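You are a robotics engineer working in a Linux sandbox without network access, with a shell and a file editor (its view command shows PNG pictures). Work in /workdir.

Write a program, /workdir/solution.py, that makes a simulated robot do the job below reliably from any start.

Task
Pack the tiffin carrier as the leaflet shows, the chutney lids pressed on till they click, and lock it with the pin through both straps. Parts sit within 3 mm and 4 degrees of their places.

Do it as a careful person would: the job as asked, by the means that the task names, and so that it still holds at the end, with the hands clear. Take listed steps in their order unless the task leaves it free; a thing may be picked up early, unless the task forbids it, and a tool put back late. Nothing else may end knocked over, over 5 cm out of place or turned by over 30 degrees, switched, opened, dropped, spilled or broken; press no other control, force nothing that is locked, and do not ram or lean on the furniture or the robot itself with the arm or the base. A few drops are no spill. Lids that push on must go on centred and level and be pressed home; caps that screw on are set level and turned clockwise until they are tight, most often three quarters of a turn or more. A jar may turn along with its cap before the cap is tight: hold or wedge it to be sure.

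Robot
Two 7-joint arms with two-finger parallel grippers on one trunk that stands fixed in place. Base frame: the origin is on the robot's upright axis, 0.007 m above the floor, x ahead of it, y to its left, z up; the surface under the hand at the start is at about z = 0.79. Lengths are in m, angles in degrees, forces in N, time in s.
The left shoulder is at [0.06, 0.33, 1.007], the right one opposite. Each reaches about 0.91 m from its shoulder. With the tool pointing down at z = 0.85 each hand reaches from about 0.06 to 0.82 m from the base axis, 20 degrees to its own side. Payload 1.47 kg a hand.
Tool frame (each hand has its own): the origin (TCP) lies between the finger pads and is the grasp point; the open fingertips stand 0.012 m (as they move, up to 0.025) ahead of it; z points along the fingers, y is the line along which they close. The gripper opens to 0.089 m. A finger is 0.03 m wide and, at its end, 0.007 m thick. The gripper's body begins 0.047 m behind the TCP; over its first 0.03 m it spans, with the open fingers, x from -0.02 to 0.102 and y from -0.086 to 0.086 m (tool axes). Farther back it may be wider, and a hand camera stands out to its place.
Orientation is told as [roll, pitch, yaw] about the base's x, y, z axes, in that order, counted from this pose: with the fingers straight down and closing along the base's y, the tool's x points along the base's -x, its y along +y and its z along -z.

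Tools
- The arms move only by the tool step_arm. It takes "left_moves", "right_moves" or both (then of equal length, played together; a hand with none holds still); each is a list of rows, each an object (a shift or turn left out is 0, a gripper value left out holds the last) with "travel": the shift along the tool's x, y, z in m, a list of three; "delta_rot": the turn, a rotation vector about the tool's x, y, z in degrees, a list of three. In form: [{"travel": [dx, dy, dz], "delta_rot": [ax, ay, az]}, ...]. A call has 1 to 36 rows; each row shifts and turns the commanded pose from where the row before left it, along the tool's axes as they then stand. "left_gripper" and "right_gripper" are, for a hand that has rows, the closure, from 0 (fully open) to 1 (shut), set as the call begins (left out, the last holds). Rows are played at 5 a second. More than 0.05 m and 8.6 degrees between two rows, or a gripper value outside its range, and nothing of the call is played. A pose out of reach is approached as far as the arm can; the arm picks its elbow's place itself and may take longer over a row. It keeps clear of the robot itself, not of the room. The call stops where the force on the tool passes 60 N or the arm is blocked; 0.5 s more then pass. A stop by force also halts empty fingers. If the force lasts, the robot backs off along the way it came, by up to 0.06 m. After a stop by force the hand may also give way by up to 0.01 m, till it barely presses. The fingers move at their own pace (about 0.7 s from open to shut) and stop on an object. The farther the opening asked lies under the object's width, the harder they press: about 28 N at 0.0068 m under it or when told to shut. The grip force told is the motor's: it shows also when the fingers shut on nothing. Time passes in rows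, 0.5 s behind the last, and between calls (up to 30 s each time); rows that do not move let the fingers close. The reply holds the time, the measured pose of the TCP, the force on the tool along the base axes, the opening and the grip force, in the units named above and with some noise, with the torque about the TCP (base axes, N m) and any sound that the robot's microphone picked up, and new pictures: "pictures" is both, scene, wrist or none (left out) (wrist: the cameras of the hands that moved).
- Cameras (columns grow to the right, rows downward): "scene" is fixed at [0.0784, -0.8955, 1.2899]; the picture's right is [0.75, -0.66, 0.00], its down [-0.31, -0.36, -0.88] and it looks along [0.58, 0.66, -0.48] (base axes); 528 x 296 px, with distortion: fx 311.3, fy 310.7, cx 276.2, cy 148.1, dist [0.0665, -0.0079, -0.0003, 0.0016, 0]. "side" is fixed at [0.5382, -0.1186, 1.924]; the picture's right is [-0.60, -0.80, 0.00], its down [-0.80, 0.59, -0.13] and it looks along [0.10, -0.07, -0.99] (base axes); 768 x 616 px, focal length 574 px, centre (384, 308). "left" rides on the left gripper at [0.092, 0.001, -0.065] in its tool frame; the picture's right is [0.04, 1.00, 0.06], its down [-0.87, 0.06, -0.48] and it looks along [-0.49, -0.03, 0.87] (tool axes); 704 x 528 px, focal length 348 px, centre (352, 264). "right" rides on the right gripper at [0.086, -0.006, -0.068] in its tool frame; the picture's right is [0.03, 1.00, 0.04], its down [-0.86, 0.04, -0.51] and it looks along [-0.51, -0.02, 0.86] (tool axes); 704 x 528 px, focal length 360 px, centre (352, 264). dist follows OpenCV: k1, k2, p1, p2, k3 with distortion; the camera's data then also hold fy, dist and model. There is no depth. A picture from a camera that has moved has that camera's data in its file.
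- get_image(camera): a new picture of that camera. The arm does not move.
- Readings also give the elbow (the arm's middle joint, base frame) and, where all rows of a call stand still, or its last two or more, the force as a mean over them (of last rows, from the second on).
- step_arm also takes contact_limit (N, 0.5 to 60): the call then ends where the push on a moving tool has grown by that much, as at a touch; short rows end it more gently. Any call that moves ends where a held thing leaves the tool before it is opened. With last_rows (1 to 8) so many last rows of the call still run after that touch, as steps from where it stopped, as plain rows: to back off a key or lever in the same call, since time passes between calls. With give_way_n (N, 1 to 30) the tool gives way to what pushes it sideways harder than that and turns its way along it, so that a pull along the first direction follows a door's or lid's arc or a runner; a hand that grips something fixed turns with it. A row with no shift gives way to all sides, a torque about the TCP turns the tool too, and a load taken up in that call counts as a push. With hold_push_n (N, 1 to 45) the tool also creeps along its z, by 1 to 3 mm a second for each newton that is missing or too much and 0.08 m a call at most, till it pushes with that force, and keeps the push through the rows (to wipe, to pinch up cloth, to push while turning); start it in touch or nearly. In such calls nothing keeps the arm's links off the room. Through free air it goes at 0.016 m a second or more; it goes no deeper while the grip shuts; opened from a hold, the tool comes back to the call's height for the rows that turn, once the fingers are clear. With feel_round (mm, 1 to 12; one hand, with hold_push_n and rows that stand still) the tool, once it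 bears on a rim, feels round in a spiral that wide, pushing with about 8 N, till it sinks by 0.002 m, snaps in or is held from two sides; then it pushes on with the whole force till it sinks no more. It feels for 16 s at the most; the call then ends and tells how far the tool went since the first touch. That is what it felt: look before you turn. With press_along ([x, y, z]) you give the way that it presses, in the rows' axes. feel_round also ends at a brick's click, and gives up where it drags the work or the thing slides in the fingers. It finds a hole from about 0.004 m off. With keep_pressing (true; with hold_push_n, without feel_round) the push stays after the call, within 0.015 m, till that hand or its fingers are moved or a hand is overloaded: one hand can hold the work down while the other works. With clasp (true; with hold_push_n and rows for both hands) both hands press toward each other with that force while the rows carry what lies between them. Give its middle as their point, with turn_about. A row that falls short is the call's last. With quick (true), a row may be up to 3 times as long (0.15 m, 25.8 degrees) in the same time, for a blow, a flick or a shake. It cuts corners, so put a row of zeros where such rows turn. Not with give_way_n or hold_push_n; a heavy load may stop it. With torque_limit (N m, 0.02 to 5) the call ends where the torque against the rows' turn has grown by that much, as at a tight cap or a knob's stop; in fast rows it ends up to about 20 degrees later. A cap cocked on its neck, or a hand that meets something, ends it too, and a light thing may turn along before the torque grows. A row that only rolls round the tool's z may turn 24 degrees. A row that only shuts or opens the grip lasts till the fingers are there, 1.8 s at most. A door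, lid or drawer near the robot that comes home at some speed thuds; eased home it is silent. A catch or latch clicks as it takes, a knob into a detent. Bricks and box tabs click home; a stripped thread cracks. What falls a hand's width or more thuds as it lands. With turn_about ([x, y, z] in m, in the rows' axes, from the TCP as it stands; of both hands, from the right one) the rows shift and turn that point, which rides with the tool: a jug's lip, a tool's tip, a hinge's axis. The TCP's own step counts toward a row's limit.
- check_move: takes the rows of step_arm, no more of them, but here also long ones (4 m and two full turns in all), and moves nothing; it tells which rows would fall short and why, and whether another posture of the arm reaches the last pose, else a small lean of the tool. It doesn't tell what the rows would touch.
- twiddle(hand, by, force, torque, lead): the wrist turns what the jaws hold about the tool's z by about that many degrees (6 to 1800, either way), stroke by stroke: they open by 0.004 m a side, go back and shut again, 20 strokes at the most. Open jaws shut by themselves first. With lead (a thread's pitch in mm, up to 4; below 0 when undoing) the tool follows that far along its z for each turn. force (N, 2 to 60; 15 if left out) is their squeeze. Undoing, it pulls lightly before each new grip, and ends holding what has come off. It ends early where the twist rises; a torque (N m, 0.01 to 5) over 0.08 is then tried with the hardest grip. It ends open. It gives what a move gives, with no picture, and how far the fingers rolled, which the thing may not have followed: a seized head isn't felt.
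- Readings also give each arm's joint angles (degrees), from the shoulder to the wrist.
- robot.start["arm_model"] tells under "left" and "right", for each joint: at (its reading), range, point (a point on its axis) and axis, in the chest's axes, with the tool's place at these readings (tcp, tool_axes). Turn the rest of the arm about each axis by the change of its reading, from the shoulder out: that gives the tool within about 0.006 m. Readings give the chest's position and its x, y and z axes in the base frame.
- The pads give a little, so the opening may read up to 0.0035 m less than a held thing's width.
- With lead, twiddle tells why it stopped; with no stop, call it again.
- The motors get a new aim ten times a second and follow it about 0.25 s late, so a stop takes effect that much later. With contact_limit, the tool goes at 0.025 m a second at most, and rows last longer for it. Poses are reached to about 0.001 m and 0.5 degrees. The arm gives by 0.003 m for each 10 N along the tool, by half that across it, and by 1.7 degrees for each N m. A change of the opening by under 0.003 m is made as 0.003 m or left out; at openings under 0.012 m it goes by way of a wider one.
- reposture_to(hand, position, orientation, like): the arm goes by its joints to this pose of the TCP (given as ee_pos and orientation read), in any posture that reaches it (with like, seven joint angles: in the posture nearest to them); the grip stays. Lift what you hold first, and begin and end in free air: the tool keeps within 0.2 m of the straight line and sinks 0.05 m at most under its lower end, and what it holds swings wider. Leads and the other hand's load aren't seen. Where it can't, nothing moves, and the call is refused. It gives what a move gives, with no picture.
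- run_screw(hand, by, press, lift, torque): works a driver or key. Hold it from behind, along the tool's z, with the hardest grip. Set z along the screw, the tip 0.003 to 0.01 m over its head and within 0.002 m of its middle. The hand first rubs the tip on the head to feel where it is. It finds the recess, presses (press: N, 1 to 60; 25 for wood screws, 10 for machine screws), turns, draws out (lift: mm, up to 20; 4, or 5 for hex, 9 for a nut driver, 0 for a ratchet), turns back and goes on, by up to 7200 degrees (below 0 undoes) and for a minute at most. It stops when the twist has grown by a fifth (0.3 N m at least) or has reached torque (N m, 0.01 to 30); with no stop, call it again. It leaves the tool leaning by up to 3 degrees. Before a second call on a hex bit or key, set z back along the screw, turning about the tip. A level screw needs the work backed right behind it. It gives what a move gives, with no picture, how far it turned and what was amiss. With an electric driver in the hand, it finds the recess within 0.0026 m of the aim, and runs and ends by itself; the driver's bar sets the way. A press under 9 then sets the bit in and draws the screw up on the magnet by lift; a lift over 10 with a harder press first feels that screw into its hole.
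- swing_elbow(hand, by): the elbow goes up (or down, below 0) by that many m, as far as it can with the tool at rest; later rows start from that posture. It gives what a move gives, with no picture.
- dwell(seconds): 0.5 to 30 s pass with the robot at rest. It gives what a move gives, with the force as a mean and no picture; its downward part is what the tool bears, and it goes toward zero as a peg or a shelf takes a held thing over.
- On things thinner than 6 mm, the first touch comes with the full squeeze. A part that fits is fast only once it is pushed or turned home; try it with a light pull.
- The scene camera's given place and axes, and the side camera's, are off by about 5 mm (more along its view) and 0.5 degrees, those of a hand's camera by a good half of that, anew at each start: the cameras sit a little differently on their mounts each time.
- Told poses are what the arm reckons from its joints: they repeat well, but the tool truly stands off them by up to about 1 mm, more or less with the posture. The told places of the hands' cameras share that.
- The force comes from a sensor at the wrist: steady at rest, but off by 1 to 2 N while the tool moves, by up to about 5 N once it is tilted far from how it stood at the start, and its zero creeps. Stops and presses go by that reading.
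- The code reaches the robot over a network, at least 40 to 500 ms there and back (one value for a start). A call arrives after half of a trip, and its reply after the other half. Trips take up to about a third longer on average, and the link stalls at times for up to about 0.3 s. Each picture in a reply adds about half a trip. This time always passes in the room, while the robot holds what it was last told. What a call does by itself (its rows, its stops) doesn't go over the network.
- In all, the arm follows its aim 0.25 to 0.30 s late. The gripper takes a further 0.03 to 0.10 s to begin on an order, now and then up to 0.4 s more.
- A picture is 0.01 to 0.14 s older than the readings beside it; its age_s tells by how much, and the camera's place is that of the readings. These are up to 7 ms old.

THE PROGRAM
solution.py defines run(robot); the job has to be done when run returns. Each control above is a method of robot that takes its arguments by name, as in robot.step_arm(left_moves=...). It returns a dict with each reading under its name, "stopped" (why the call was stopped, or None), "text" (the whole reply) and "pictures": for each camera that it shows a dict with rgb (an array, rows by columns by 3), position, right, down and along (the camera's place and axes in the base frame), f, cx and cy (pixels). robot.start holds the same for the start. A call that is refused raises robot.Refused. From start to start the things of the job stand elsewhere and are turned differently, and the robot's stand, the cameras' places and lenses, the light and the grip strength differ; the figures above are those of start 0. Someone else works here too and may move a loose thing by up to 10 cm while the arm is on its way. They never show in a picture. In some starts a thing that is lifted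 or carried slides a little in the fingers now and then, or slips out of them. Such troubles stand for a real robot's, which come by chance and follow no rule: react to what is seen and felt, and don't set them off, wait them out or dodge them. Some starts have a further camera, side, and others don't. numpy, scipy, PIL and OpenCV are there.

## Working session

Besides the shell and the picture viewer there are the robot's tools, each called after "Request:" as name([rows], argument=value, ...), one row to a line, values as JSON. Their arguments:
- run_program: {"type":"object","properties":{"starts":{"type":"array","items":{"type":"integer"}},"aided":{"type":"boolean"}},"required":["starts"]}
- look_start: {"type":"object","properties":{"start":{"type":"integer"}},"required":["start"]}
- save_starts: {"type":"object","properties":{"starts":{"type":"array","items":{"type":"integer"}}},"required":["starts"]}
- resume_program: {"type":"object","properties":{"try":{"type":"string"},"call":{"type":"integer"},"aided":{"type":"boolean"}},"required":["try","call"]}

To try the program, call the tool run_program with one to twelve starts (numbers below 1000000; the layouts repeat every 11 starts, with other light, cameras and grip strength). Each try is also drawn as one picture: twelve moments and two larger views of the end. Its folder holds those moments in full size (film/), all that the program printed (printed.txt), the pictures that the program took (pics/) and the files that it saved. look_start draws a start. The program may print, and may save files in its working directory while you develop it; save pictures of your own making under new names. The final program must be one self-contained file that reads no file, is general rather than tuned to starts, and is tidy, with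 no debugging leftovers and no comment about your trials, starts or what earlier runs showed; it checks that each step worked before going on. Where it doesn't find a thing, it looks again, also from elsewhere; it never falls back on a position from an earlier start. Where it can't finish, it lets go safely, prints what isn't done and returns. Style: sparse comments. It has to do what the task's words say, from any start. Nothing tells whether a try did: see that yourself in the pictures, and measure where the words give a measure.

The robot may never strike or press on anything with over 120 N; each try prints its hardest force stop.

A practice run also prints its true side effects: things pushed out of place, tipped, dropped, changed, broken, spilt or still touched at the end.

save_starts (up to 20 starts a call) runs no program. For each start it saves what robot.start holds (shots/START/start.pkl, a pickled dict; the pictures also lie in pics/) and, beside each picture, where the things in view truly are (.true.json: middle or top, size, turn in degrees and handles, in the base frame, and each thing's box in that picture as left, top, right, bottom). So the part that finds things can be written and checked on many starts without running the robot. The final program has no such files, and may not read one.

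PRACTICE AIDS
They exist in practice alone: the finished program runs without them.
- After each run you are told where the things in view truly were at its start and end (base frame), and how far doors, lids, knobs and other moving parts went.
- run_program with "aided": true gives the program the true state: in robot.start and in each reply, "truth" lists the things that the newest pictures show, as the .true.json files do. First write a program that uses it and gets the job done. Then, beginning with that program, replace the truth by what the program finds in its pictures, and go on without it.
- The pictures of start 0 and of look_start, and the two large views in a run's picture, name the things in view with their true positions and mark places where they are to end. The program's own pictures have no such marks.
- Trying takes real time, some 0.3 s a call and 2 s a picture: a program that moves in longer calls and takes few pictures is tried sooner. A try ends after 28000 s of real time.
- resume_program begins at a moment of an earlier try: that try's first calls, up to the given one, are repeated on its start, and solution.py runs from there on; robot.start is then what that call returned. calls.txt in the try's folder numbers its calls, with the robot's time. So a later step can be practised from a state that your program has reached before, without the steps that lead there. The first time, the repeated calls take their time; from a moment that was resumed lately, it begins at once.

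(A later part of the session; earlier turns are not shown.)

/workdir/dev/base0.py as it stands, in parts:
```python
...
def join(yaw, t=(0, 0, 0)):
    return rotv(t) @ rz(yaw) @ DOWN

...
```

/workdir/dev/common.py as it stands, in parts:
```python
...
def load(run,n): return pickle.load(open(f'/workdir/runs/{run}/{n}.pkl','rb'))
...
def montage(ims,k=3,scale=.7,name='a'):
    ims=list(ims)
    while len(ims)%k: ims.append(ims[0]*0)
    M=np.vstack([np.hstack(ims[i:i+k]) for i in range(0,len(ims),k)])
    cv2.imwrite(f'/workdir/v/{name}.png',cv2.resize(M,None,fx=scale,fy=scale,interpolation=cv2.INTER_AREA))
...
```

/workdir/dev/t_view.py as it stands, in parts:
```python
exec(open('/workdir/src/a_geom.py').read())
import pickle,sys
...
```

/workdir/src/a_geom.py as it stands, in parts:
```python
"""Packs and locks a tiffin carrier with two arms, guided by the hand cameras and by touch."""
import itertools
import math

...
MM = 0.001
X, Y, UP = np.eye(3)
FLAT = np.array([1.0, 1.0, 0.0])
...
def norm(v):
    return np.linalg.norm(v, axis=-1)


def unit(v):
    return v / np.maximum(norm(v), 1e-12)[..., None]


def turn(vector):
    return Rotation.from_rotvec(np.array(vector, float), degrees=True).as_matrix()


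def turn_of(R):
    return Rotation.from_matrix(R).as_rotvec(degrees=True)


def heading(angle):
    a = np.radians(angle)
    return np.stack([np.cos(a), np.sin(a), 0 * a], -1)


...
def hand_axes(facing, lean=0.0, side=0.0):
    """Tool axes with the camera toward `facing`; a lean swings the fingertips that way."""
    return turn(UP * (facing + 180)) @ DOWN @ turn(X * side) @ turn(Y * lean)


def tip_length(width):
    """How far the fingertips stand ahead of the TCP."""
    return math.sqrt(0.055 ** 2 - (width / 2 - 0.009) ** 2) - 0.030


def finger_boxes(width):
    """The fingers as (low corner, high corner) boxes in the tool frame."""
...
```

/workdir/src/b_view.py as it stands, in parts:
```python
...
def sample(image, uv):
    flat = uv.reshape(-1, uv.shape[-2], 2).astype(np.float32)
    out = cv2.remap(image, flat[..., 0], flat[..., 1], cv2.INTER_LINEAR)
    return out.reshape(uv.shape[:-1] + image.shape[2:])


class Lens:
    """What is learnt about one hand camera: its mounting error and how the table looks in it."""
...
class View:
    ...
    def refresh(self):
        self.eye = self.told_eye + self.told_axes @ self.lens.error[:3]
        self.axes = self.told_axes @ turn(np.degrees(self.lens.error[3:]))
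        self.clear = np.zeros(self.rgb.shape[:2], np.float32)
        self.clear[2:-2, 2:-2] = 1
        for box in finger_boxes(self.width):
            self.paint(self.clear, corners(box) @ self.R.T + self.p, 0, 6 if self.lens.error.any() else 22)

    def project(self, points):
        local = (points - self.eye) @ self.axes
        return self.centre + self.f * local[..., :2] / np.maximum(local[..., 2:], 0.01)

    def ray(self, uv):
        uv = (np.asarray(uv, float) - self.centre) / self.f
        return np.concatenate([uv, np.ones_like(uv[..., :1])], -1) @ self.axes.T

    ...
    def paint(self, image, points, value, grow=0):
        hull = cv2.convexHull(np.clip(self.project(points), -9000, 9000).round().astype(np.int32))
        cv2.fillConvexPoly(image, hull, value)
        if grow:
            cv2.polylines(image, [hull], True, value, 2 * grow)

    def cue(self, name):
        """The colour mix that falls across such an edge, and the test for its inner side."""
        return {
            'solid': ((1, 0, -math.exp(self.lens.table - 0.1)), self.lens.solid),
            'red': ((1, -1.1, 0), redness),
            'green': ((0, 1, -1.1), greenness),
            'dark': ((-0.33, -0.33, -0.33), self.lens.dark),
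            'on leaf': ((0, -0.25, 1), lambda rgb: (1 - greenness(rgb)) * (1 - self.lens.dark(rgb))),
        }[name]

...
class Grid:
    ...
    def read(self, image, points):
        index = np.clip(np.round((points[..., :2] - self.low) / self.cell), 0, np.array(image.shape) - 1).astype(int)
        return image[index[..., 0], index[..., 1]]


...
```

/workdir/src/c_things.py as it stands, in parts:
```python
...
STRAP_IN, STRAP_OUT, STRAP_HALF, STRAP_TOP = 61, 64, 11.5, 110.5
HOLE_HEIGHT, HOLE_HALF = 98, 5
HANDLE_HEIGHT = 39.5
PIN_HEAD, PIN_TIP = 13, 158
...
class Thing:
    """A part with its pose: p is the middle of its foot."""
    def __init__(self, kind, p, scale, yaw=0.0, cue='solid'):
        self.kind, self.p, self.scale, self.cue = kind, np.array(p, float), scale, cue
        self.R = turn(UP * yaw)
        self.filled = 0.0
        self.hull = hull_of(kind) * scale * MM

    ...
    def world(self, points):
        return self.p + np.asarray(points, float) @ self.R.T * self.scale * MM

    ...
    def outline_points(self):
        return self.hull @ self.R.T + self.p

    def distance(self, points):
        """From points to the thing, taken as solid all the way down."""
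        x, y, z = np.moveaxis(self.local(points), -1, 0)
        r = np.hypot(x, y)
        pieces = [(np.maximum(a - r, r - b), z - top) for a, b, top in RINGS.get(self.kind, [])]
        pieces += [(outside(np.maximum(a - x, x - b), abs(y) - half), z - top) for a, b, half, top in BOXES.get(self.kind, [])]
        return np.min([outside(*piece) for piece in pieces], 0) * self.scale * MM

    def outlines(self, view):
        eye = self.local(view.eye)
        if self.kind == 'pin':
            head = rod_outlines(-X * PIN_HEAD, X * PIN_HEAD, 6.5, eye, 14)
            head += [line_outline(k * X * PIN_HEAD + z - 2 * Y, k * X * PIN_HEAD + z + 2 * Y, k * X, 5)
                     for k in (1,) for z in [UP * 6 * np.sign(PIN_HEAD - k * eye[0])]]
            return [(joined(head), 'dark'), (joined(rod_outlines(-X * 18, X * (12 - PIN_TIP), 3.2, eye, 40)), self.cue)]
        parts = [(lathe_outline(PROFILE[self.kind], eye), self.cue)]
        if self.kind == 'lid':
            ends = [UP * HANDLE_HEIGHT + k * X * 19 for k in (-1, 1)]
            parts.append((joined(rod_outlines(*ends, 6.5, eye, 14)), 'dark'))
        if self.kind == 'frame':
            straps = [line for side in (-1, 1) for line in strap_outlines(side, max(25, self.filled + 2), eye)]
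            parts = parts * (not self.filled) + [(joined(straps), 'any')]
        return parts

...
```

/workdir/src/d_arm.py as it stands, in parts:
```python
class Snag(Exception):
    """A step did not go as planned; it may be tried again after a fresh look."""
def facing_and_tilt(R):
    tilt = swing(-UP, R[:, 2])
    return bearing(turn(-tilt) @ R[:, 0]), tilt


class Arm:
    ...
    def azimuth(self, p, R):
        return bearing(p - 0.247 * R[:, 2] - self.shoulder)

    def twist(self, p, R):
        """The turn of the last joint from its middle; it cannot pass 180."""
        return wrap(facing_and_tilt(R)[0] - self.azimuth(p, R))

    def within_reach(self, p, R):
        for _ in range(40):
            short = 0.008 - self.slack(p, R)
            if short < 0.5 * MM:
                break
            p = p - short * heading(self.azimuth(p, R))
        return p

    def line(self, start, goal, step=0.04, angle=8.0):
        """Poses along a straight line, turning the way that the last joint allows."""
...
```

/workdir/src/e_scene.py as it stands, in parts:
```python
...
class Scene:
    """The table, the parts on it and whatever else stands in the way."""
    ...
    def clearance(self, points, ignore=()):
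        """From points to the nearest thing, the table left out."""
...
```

View /workdir/v/a.png

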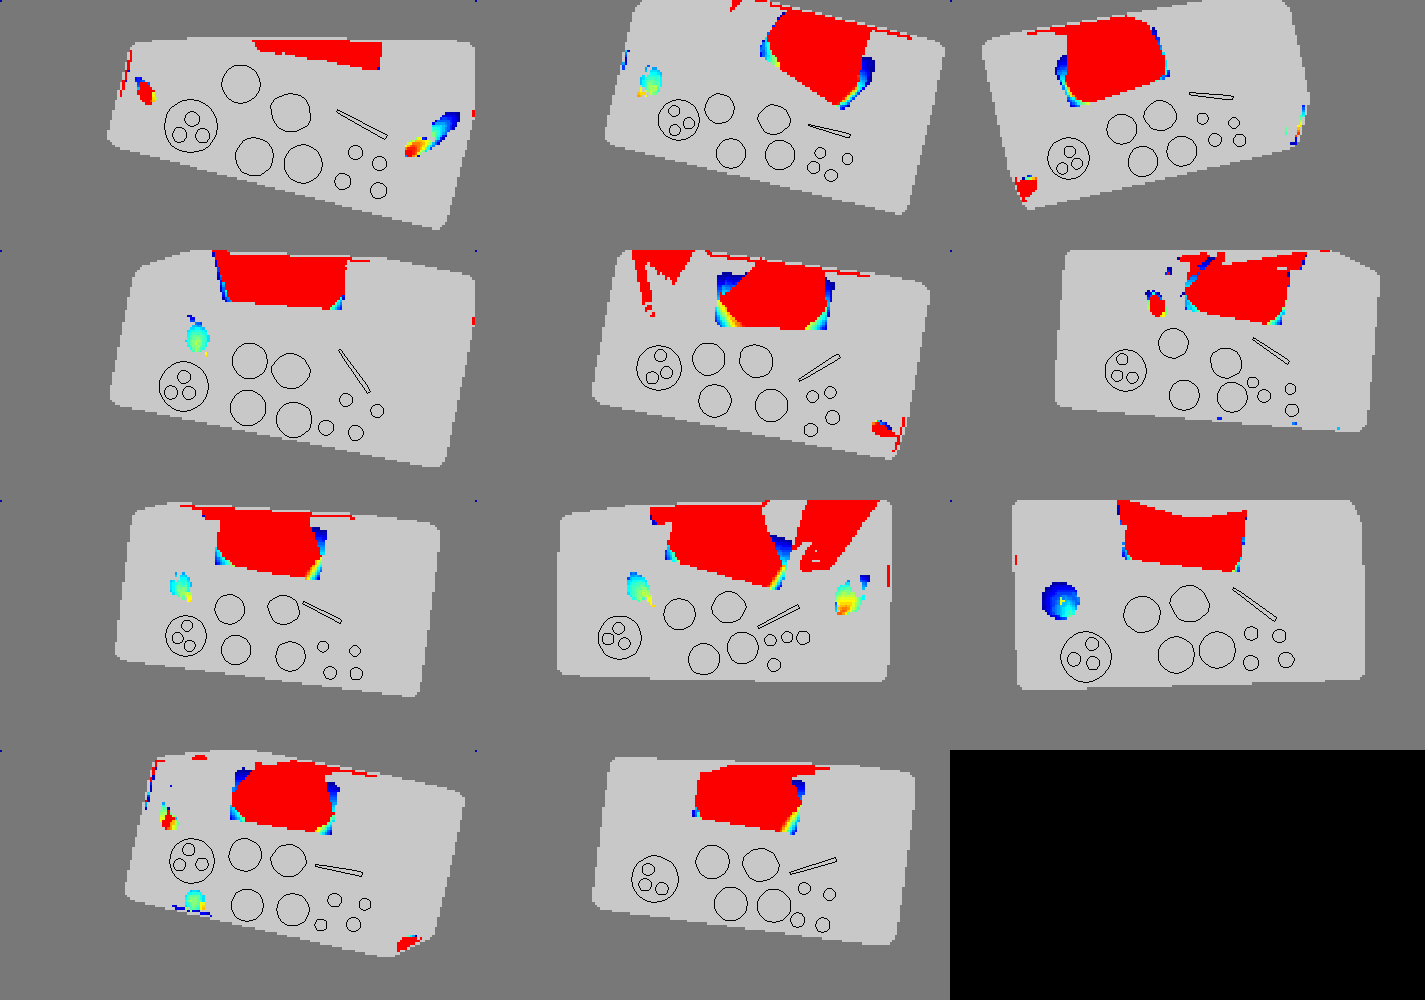

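```bash
cd /workdir && python - <<'E'
s=open('src/a_geom.py').read()
s=s.replace("import itertools\n","import collections\nimport copy\nimport functools\nimport itertools\n")
s+='''

@functools.lru_cache(maxsize=None)
def hand_points(width_mm, spacing):
    """Points on the hand in the tool frame, and the least gap that each must keep."""
    body = [((-28, -52, -77), (28, 52, -47)), ((62, -32, -110), (118, 32, -48)), ((-38, -52, -150), (38, 52, -77)),
            ((-55, -20, -125), (75, 20, -82)), ((-45, -45, -290), (45, 45, -150))]
    points, gaps = [], []
    for k, box in enumerate(finger_boxes(width_mm * MM) + list(np.array(body) * MM)):
        step = spacing * (1 if k < 11 else 2)
        grid = np.meshgrid(*(np.linspace(a, b, 2 + int((b - a) / step)) for a, b in box.T))
        cloud = np.stack(grid, -1).reshape(-1, 3)
        points.append(cloud[((cloud == box[0])[:, :2].any(1)) | (cloud == box[1]).any(1)])
        gaps.append(np.full(len(points[-1]), 0.5 * MM if k < 4 else 2.5 * MM))
    return np.concatenate(points), np.concatenate(gaps)
'''
open('src/a_geom.py','w').write(s)
s=open('src/b_view.py').read()
s=s.replace('''    def cue(self, name):''','''    def hide(self, thing):
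        self.paint(self.clear, thing.outline_points(), 0, 4)

    def cue(self, name):''')
open('src/b_view.py','w').write(s)
E
cat > src/f_plan.py <<'E'


Grasp = collections.namedtuple('Grasp', 'p R width cost')
# Per kind, in mm: how much wider than the thing the fingers stand when they come, and when they leave.
SPARE = {'tin': (18, 12), 'frame': (20, 14), 'lid': (24, 16), 'pin': (20, 14), 'pot': (12, 5), 'cap': (12, 5), 'idli': (8, 4)}


def grasps_of(thing):
    """Ways to hold a thing, as tool poses in its axes."""
    mm, kind = thing.scale * MM, thing.kind
    width = {'tin': 3 * mm + 2 * MM, 'frame': 3 * mm, 'lid': 13 * mm, 'pin': 12.5 * mm,
             'pot': 43 * mm, 'cap': 49.5 * mm, 'idli': 43.7 * mm}[kind]
    if kind == 'tin':
        ways = [(0, 0, 0, Y * k * (57.5 * mm - 0.8 * MM) + UP * (44.5 * mm - 11 * MM), 11) for k in (-1, 1)]
    elif kind == 'frame':
        ways = [(facing, 0, 0, X * k * 62.5 * mm + UP * (STRAP_TOP * mm - 16 * MM), 16) for k in (-1, 1) for facing in (-90, 90)]
    elif kind == 'lid':
        ways = [(0, side, 0, UP * HANDLE_HEIGHT * mm, 12) for side in (0, -12, 12, -24, 24, -36, 36)]
    elif kind == 'pin':
        ways = [(facing, side, 0, X * max(2 * MM, 17 * MM - PIN_HEAD * mm), None)
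                for facing in (180, 0) for side in (0, -10, 10, -20, 20)]
    else:
        shifts = (0, -3, 3, -7, 7) if kind == 'idli' else (0, -6, 6)
        ways = [(0, 0, shift, UP * {'pot': 20, 'cap': 7, 'idli': 10.5}[kind] * mm, None) for shift in shifts]
    grasps = []
    for (facing, side, shift, centre, depth), lean in itertools.product(ways, (0, 7, 14, 21, 29, 37, 45, -7, -14, -21, -29, -37)):
        R = hand_axes(facing, lean, side)
        centre = centre + R[:, 0] * shift * MM
        if depth is None:
            lowest = {'pot': 5 * MM, 'cap': 2 * MM, 'idli': 2.5 * MM, 'pin': 1.8 * MM - 6 * mm}[kind]
            corner = 15 * MM * abs(R[2, 0]) + (width / 2 + 7 * MM) * abs(R[2, 1])
            depth = (centre[2] - corner - lowest) / -R[2, 2] / MM
        if depth > 1:
            cost = (abs(lean) + 1.5 * abs(side)) / 45 + abs(shift) / 25
            grasps.append(Grasp(centre + R[:, 2] * (depth * MM - tip_length(width)), R, width, cost))
    return sorted(grasps, key=lambda g: g.cost)


def alike(kind, p, R):
    """The poses that are as good as this one, the part being symmetric."""
    step = {'lid': 180, 'frame': 360, 'pin': 360}.get(kind, 10)
    return [(p, R @ turn(UP * yaw)) for yaw in range(0, 360, step)]


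class Planner:
    def __init__(self, scene):
        self.scene = scene

    def gap(self, p, R, width, ignore=(), spacing=7 * MM):
        points, least = hand_points(round(width / MM), spacing)
        points = points @ R.T + p
        above = points[least > MM, 2].min() - self.scene.z - 5 * MM
        return min(above, np.min(self.scene.clearance(points, ignore) - least))

    def best_pose(self, arm, thing, grasp, poses, spare, rise, floor=-math.inf):
        """Of these poses of the thing, the one that suits the arm and the grasp best, and its merit up to 2."""
        options = []
        for pose in poses:
            p, R = pose[0] + pose[1] @ grasp.p, pose[1] @ grasp.R
            slack = min(arm.slack(p, R), arm.slack(p + UP * rise, R))
            if slack > 8 * MM and abs(arm.twist(p, R)) < 158:
                options.append((min(slack / 0.05, 1) - max(0, abs(arm.twist(p, R)) - 60) / 400, p, R, pose))
        best = floor, None
        for ease, p, R, pose in sorted(options, key=lambda o: -o[0]):
            if ease + 1 <= best[0]:
                break
            gap = self.gap(p, R, grasp.width + spare * MM, [thing])
            merit = ease + 1 - 3 * math.exp(-max(gap, 0) / (3 * MM))
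            if gap > 0 and merit > best[0]:
                best = merit, pose
        return best

    def choose(self, arms, thing, goals, rise):
        """The arm, grasp and the thing's poses for taking it to one of the goals, or None."""
        best, plan = -math.inf, None
        come, leave = SPARE[thing.kind]
        starts, tall = alike(thing.kind, thing.p, thing.R), min(thing.hull[:, 2].max(), 0.035) + 0.01
        for grasp, arm in itertools.product(grasps_of(thing), arms):
            need = best + grasp.cost + 0.02
            there, start = self.best_pose(arm, thing, grasp, starts, leave if thing.packed else come, tall, need - 2)
            if start:
                here, goal = self.best_pose(arm, thing, grasp, goals, leave, rise, need - there)
                if goal:
                    best, plan = there + here - grasp.cost, (arm, grasp, start, goal)
        return plan

    def route(self, arm, p, R, width):
        """Poses from where the arm is to a goal, as low as keeps the hand and its load clear."""
        body = hand_points(round(max(width, arm.width) / MM), 14 * MM)[0]
        if arm.load:
            body = np.r_[body, (arm.load.outline_points() - arm.p) @ arm.R]
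        start, goal = (arm.p, arm.R), (p, R)

        def margin(stops):
            poses = [start] + [q for a, b in zip(stops, stops[1:]) for q in arm.line(a, b, 0.015, 6)]
            clouds = np.array([body @ R1.T + arm.within_reach(p1, R1) for p1, R1 in poses])
            gaps = self.scene.clearance(clouds, [arm.load]).min(1)
            way = np.r_[0, np.cumsum(norm(np.diff(clouds, axis=0) * FLAT).mean(1))]
            return np.min(gaps - np.minimum(0.022, np.minimum(gaps[0] + way / 2, gaps[-1] + (way[-1] - way) / 2)))

        best = -math.inf, None
        low = max(arm.p[2], p[2])
        for back, z in itertools.product((0, 0.1, 0.2), np.arange(low, max(low, self.scene.z + 0.42) + 0.01, 0.025)):
            over = [(arm.within_reach(q * FLAT + UP * z, Q), Q) for q, Q in (start, goal)]
            aside = [(q - heading(arm.azimuth(q, Q)) * min(back, norm((q - arm.shoulder) * FLAT) - 0.36), Q) for q, Q in over]
            stops = [start, over[0]] + aside * (back > 0) + [over[1], goal]
            found = margin(stops)
            if found > best[0] + MM:
                best = found, stops
            if best[0] > -2 * MM:
                break
        if best[0] < -0.024:
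            raise Snag('the way is not clear')
        pace = (0.03, 7) if arm.load else (0.045, 8.3)
        poses = []
        for a, b in zip(best[1], best[1][1:]):
            if norm(a[0] - b[0]) > 0.1 * MM or not np.allclose(a[1], b[1]):
                leg = [(arm.within_reach(*q), q[1]) for q in arm.line(a, b, *pace)]
                poses += leg + leg[-1:]
        return poses + [goal]

    def viewpoint(self, arm, points, axes, direction, distance, keep_from=None):
        """A tool pose, with one of these axes, from which the camera sees the points along about that direction."""
        last = copy.copy(arm.view)
        last.width = arm.width
        last.refresh()
        carried = (arm.load.outline_points() - arm.p) @ arm.R if arm.load else np.zeros((1, 3))
        last.paint(last.clear, carried @ last.R.T + last.p, 0, 5)
        clear = cv2.blur(last.clear, (41, 41), borderType=cv2.BORDER_CONSTANT) ** 2
        pixels = np.array(list(itertools.product(np.linspace(0.18, 0.82, 7), np.linspace(0.15, 0.75, 6)))) * clear.shape[::-1]
        rays = np.tile(unit(last.ray(pixels)) @ last.R, (3, 1))
        far = np.repeat([1, 1.25, 1.6], len(pixels))
        options = []
        for R in axes:
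            ps = points.mean(0) - ((last.eye - last.p) @ last.R + rays * far[:, None] * distance) @ R.T
            seen = sample(clear, last.project((points - ps[:, None]) @ R @ last.R.T + last.p)).mean(1)
            merit = (5 * seen - 1.5 * norm(rays @ R.T - direction) - 0.8 * far - 1.5 * norm(ps - arm.p)
                     - norm(turn_of(R @ arm.R.T)) / 200)
            options += [(m, p, R) for m, p, slack in zip(merit, ps, arm.slack(ps, R)) if slack > 0.012]
        for _, p, R in sorted(options, key=lambda o: -o[0]):
            cloud = np.r_[hand_points(round(arm.width / MM), 14 * MM)[0], carried] @ R.T + p
            if (abs(arm.twist(p, R)) < 162 and cloud[:, 2].min() > self.scene.z + 0.02
                    and self.scene.clearance(cloud, [arm.load]).min() > 0.018
                    and (keep_from is None or norm(cloud[::3, None] - keep_from[::3]).min() > 0.05)):
                return p, R
        raise Snag('there is no place to look from')

    def free_spots(self, arms, thing, avoid=None):
        """Handy places on the table to put a thing down, away from the point `avoid`."""
        scene, radius = self.scene, norm(thing.hull * FLAT).max()
        cells = scene.grid.points(scene.z + 2 * MM)
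        room = np.minimum(scene.inland, scene.room[0])
        for other in scene.things:
            if other is not thing:
                room = np.minimum(room, other.footprint_distance(cells))
        if avoid is not None:
            room = np.minimum(room, norm((cells - avoid) * FLAT) - STRAP_OUT * scene.scale * MM - 0.01)
        far = np.min([np.maximum(norm((cells - a.shoulder) * FLAT), 0.6) + max(0, norm((thing.p - a.shoulder) * FLAT) - 0.74)
                      for a in arms], 0)
        cost = np.where(room > radius + 0.012, far + 0.15 * norm(cells - thing.p) - np.minimum(room - radius, 0.035), np.inf)
        spots = []
        while len(spots) < 3 and np.isfinite(cost.min()):
            spots.append(cells[np.unravel_index(cost.argmin(), cost.shape)] * FLAT + UP * scene.z)
            cost[norm(cells - spots[-1]) < 0.1] = np.inf
        return spots

    def work_site(self, arms, frame):
        """Where the frame should stand for both hands to reach it, its turn there, and what is in the way."""
        scene, radius = self.scene, STRAP_OUT * self.scene.scale * MM
        cells = scene.grid.points(scene.z)
        fixed = np.min([scene.room[0]] + [dish.footprint_distance(cells) for dish in scene.all('dish')], 0)
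        loose = [t for t in scene.things if t.kind not in ('frame', 'dish') and not t.packed]
        blocks = np.array([t.footprint_distance(cells) < radius + 0.016 for t in loose])
        far = np.max([norm((cells - a.shoulder) * FLAT) for a in arms], 0)
        cost = (np.maximum(far - 0.57, 0) / 0.07) ** 2 + blocks.sum(0) + np.maximum(0.16 - scene.room[9], 0) / 0.04
        cost += np.maximum(radius + 0.035 - scene.inland, 0) / 0.03
        cost[(scene.inland < radius + 0.012) | (fixed < radius + 0.015)] = np.inf
        at = np.unravel_index(cost.argmin(), cost.shape)

        def pin_room(yaw):
            lane = cells[at] + (np.linspace(0, 240, 20)[:, None] * heading(yaw) + UP * HOLE_HEIGHT) * scene.scale * MM
            return min(scene.clearance(lane, scene.things).min(), 0.08) - abs(yaw + 90) / 3000

        return cells[at], max(range(-130, -49, 10), key=pin_room), [t for t, b in zip(loose, blocks) if b[at]]
E
python - <<'E'
s=open('/workdir/src/c_things.py').read()
s=s.replace("        self.filled = 0.0\n","        self.filled, self.packed = 0.0, False\n")
s=s.replace('''    def outlines(self, view):''','''    def footprint_distance(self, points):
        if self.kind == 'pin':
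            return self.distance(points)
        return norm((points - self.p) * FLAT) - norm(self.hull * FLAT).max()

    def outlines(self, view):''')
open('/workdir/src/c_things.py','w').write(s)
E
cat > dev/t_plan.py <<'E'
exec(open('/workdir/dev/common.py').read())
def scene_of(k):
    d=pickle.load(open(f'/workdir/dev/scene{k}.pkl','rb')); sc=Scene(); th=d.pop('things'); d.pop('grid'); vars(sc).update(d)
    for t in th:
        T=Thing(t['kind'],t['p'],t['scale'],cue=t['cue']); T.R=t['R']; sc.things.append(T)
    return sc
arms=[Arm(None,{'chest position':[0,0,1.007]},n) for n in ('left','right')]
for k in map(int,sys.argv[1:]):
    sc=scene_of(k); P=Planner(sc); fr=sc.all('frame')[0]; mm=sc.scale*MM
    W,yaw,bl=P.work_site(arms,fr); out=[]; t0=time.time()
    def do(ts,goals,rise):
        for t in sorted(ts,key=lambda t:min(norm(t.p-a.shoulder) for a in arms)):
            if t.packed: continue
            pl=P.choose(arms,t,goals,rise)
            if pl: break
        if not pl: out.append(t.kind+' NONE'); t.p,t.R=goals[0]; return t
        a,g,st,go=pl; f=lambda q,sp:'%.0f/%.0f'%(P.gap(q[0]+q[1]@g.p,q[1]@g.R,g.width+sp*MM,[t])*1e3,a.slack(q[0]+q[1]@g.p,q[1]@g.R)*1e3)
        out.append('%s %s%.0f %s %s'%(t.kind,a.name[0],norm(facing_and_tilt(g.R)[1]),f(st,SPARE[t.kind][0]),f(go,SPARE[t.kind][1]))); t.p,t.R=go; return t
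    for b in bl:
        sp=P.free_spots(arms,b,W); do([b],[(p,turn(UP*y)) for p in sp for y in range(0,360,20)],.03); out.append(str(b.p[:2]))
    do([fr],[(W,turn(UP*yaw))],.03)
    def pack(kind,loc,rise): do(sc.all(kind),alike(kind,fr.world(loc),fr.R@turn(UP*90*(kind=='lid'))),rise*mm).packed=True
    pack('tin',[0,0,4.4],116)
    for a in (90,210,330): pack('idli',heading(a)*28+UP*8.4,55)
    pack('tin',[0,0,44],77)
    for y in (26.5,-26.5): pack('pot',[0,y,48],55)
    for y in (26.5,-26.5): pack('cap',[0,y,65],38)
    pack('lid',[0,0,84.5],36); pack('pin',[80.5,0,98],0)
    print(k,'t%.0f'%(time.time()-t0),W[:2],yaw,' | '.join(out))
E
python dev/t_plan.py 0 1 2 3 4 5 6 7 8 9 10
```

```text
0 t20 [0.59 0.  ] -90 lid l0 80/70 38/105 | [0.67 0.38] | frame r7 130/82 149/143 | tin r0 67/295 24/153 | idli l14 8/63 3/122 | idli NONE | idli NONE | tin r45 40/48 22/278 | pot r14 30/243 3/112 | pot r7 47/141 3/84 | cap r0 45/301 5/55 | cap r0 45/280 5/112 | lid l0 34/105 51/64 | pin r0 37/76 8/120
1 t14 [0.61 0.  ] -90 tin l0 62/111 62/169 | [0.66 0.28] | frame r0 24/76 118/111 | tin r0 62/199 19/136 | idli l7 2/111 1/33 | idli l14 3/48 2/50 | idli l14 2/72 0/83 | tin l0 62/169 18/130 | pot r7 28/221 2/87 | pot r14 45/230 4/152 | cap r0 35/269 5/65 | cap r0 44/246 5/100 | lid r21 19/45 31/156 | pin r0 42/94 5/119
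2 t16 [0.6 0. ] -90 tin l0 63/159 63/79 | [0.58 0.63] | frame l14 55/53 115/104 | tin l0 63/79 19/145 | idli l14 2/266 2/16 | idli l14 6/185 3/58 | idli l14 15/232 3/91 | tin l0 37/103 18/140 | pot r0 32/72 3/74 | pot r14 9/61 4/160 | cap r0 44/143 5/74 | cap r7 17/95 5/81 | lid l0 52/211 36/87 | pin NONE
3 t27 [0.59 0.  ] -90 tin l0 71/144 71/70 | [0.65 0.4 ] | frame r0 130/62 140/116 | tin l0 71/70 20/151 | idli NONE | idli l14 6/117 1/57 | idli l7 12/165 1/98 | tin r7 37/52 24/79 | pot r14 46/237 3/131 | pot r14 40/140 3/73 | cap r0 27/297 5/61 | cap r0 45/293 5/113 | lid r0 77/250 46/71 | pin r0 42/112 6/122
4 t14 [0.59 0.  ] -90 tin l0 66/56 66/165 | [0.66 0.38] | frame r0 46/66 129/130 | tin r0 66/211 15/69 | idli l7 2/118 1/49 | idli l14 12/78 3/69 | idli l14 3/62 3/100 | tin l0 66/165 21/150 | pot r7 35/156 3/47 | pot r7 46/170 3/150 | cap r0 44/307 6/79 | cap r0 44/228 6/118 | lid r21 20/35 36/171 | pin r10 37/32 5/181
5 t15 [0.62 0.  ] -90 tin l0 52/82 63/171 | [0.65 0.41] | frame r0 66/59 96/102 | tin r0 20/112 19/129 | idli l7 6/106 1/24 | idli l14 7/46 3/42 | idli l14 0/77 3/74 | tin l0 63/171 18/122 | pot r0 41/145 3/56 | pot r14 43/159 4/144 | cap r0 8/228 5/56 | cap r0 44/167 5/92 | lid l37 37/46 30/195 | pin r7 42/45 5/122
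6 t17 [0.59 0.  ] -90 tin l0 62/65 62/95 | [0.64 0.38] | frame r0 20/47 118/130 | tin r0 62/160 19/64 | idli l14 3/191 2/25 | idli l14 9/100 2/66 | idli NONE | tin l0 62/95 18/147 | pot r7 46/205 3/104 | pot r14 45/223 4/168 | cap r0 44/281 5/83 | cap r0 44/252 5/117 | lid l21 29/41 31/173 | pin r0 42/66 5/138
7 t16 [0.57 0.02] -90 lid l0 65/141 58/174 | [0.59 0.19] | frame r29 53/68 113/151 | tin l0 25/59 21/181 | idli l7 10/140 2/76 | idli l14 3/145 3/94 | idli l14 8/163 3/127 | tin l0 40/55 20/170 | pot r7 24/129 3/56 | pot r7 22/151 3/145 | cap r0 44/249 5/81 | cap r0 44/133 5/117 | lid l0 40/174 39/110 | pin r10 37/64 5/180
8 t19 [0.56 0.04] -90 tin l0 48/184 33/60 | [0.6  0.59] | frame r29 63/69 44/229 | tin l0 28/68 22/195 | idli l14 15/287 1/167 | idli l14 14/208 1/102 | idli l7 5/192 1/142 | tin l0 33/60 27/182 | pot r14 46/183 3/129 | pot r14 43/56 3/76 | cap r0 45/232 6/60 | cap r0 45/221 6/111 | lid l14 73/65 44/165 | pin r0 42/54 7/127
9 t18 [ 0.59 -0.05] -90 tin r0 67/103 67/78 | [ 0.57 -0.64] | frame r14 25/65 47/138 | tin r0 67/195 23/75 | idli l7 7/21 1/23 | idli l14 4/15 3/30 | idli l14 2/39 1/75 | tin r0 67/78 21/80 | pot r7 46/258 3/70 | pot r7 46/203 3/177 | cap r0 44/272 6/103 | cap r0 44/180 6/144 | lid r29 22/60 35/225 | pin r0 42/65 6/156
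10 t27 [0.59 0.  ] -90 tin r0 44/101 68/151 | [ 0.54 -0.58] | frame r0 16/61 133/133 | tin r0 64/157 17/154 | idli NONE | idli l14 7/92 4/59 | idli l14 9/155 2/100 | tin r0 68/151 23/77 | pot r7 47/131 2/47 | pot r7 47/169 2/151 | cap r0 45/275 6/80 | cap r0 45/261 6/120 | lid r21 14/50 38/172 | pin r10 37/54 5/184
```

```bash
cd /workdir && grep -n "g_front\|g_side" -B8 -A3 runs/004_start9/solution.py | tail -40
```

```text
142-    t0 = time.time()
143-    repo(b, 'right', [0.5, -0.33, 1.05], join(180))
144-    repo(b, 'left', [0.5, 0.33, 1.05], join(180))
145-    print(b.s['text'])
146-    b.move('right', [0.6, -0.2, 1.0], join(270))
147-    cp = np.array([0.6, -0.02, 1.04])
148-    b.cam_to('left', cp + [0, 0.1, 0], aim(cp, [0.6, -0.2, 1.06], [0, 0, -1]))
149-    b.cam_to('left', cp, aim(cp, [0.6, -0.2, 1.06], [0, 0, -1]))
150:    b.pic('left', 'g_front0')
151-    for g in (0.35, 0.5, 0.9):
152-        b.move('right', grip=g, still=3)
153:        b.pic('left', 'g_front%d' % (g * 100))
154-    b.move('right', [0.6, -0.2, 1.0], join(180), grip=0.5)
155:    b.pic('left', 'g_side')
156-    b.move('left', [0.4, 0.33, 1.05], join(180))
157-    b.move('right', [0.6, -0.3, 1.05], join(180), grip=0)
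158-    for i, (u, v, d) in enumerate([(.5, .5, .28), (.62, .72, .15), (.15, .45, .16), (.38, .45, .15), (.75, .45, .15), (.25, .72, .18), (.3, .15, .17)]):
```

```bash
cd /workdir && cat > dev/t_hand.py <<'E'
exec(open('/workdir/dev/common.py').read())
ims=[]
for n,w,face,ax in (('g_front50',.0445,90,1),('g_side',.0445,0,0)):
    d=load('004_start9',n); v=View(d,Lens(),np.zeros(3),np.eye(3),.08); R=hand_axes(face); p=np.array([.6,-.2,1.])
    u,z=np.meshgrid(np.arange(-70,70,.2),np.arange(-100,30,.2))
    L=np.zeros(u.shape+(3,)); L[...,ax]=u; L[...,2]=z; L[...,1-ax]=(10 if ax else 35*np.sign((v.eye-p)@R[:,1]))
    im=(255*(sample(v.rgb,v.project(p+L*MM@R.T))[...,::-1]/255)**.5).astype(np.uint8).copy()
    for b in finger_boxes(w): cv2.rectangle(im,*[tuple(((b[i,[ax,2]]*1e3+[70,100])*5).astype(int)) for i in (0,1)],(0,255,0),1)
    ims.append(im)
montage(ims,2,1)
E
python dev/t_hand.py
```

```text
(no output)
```

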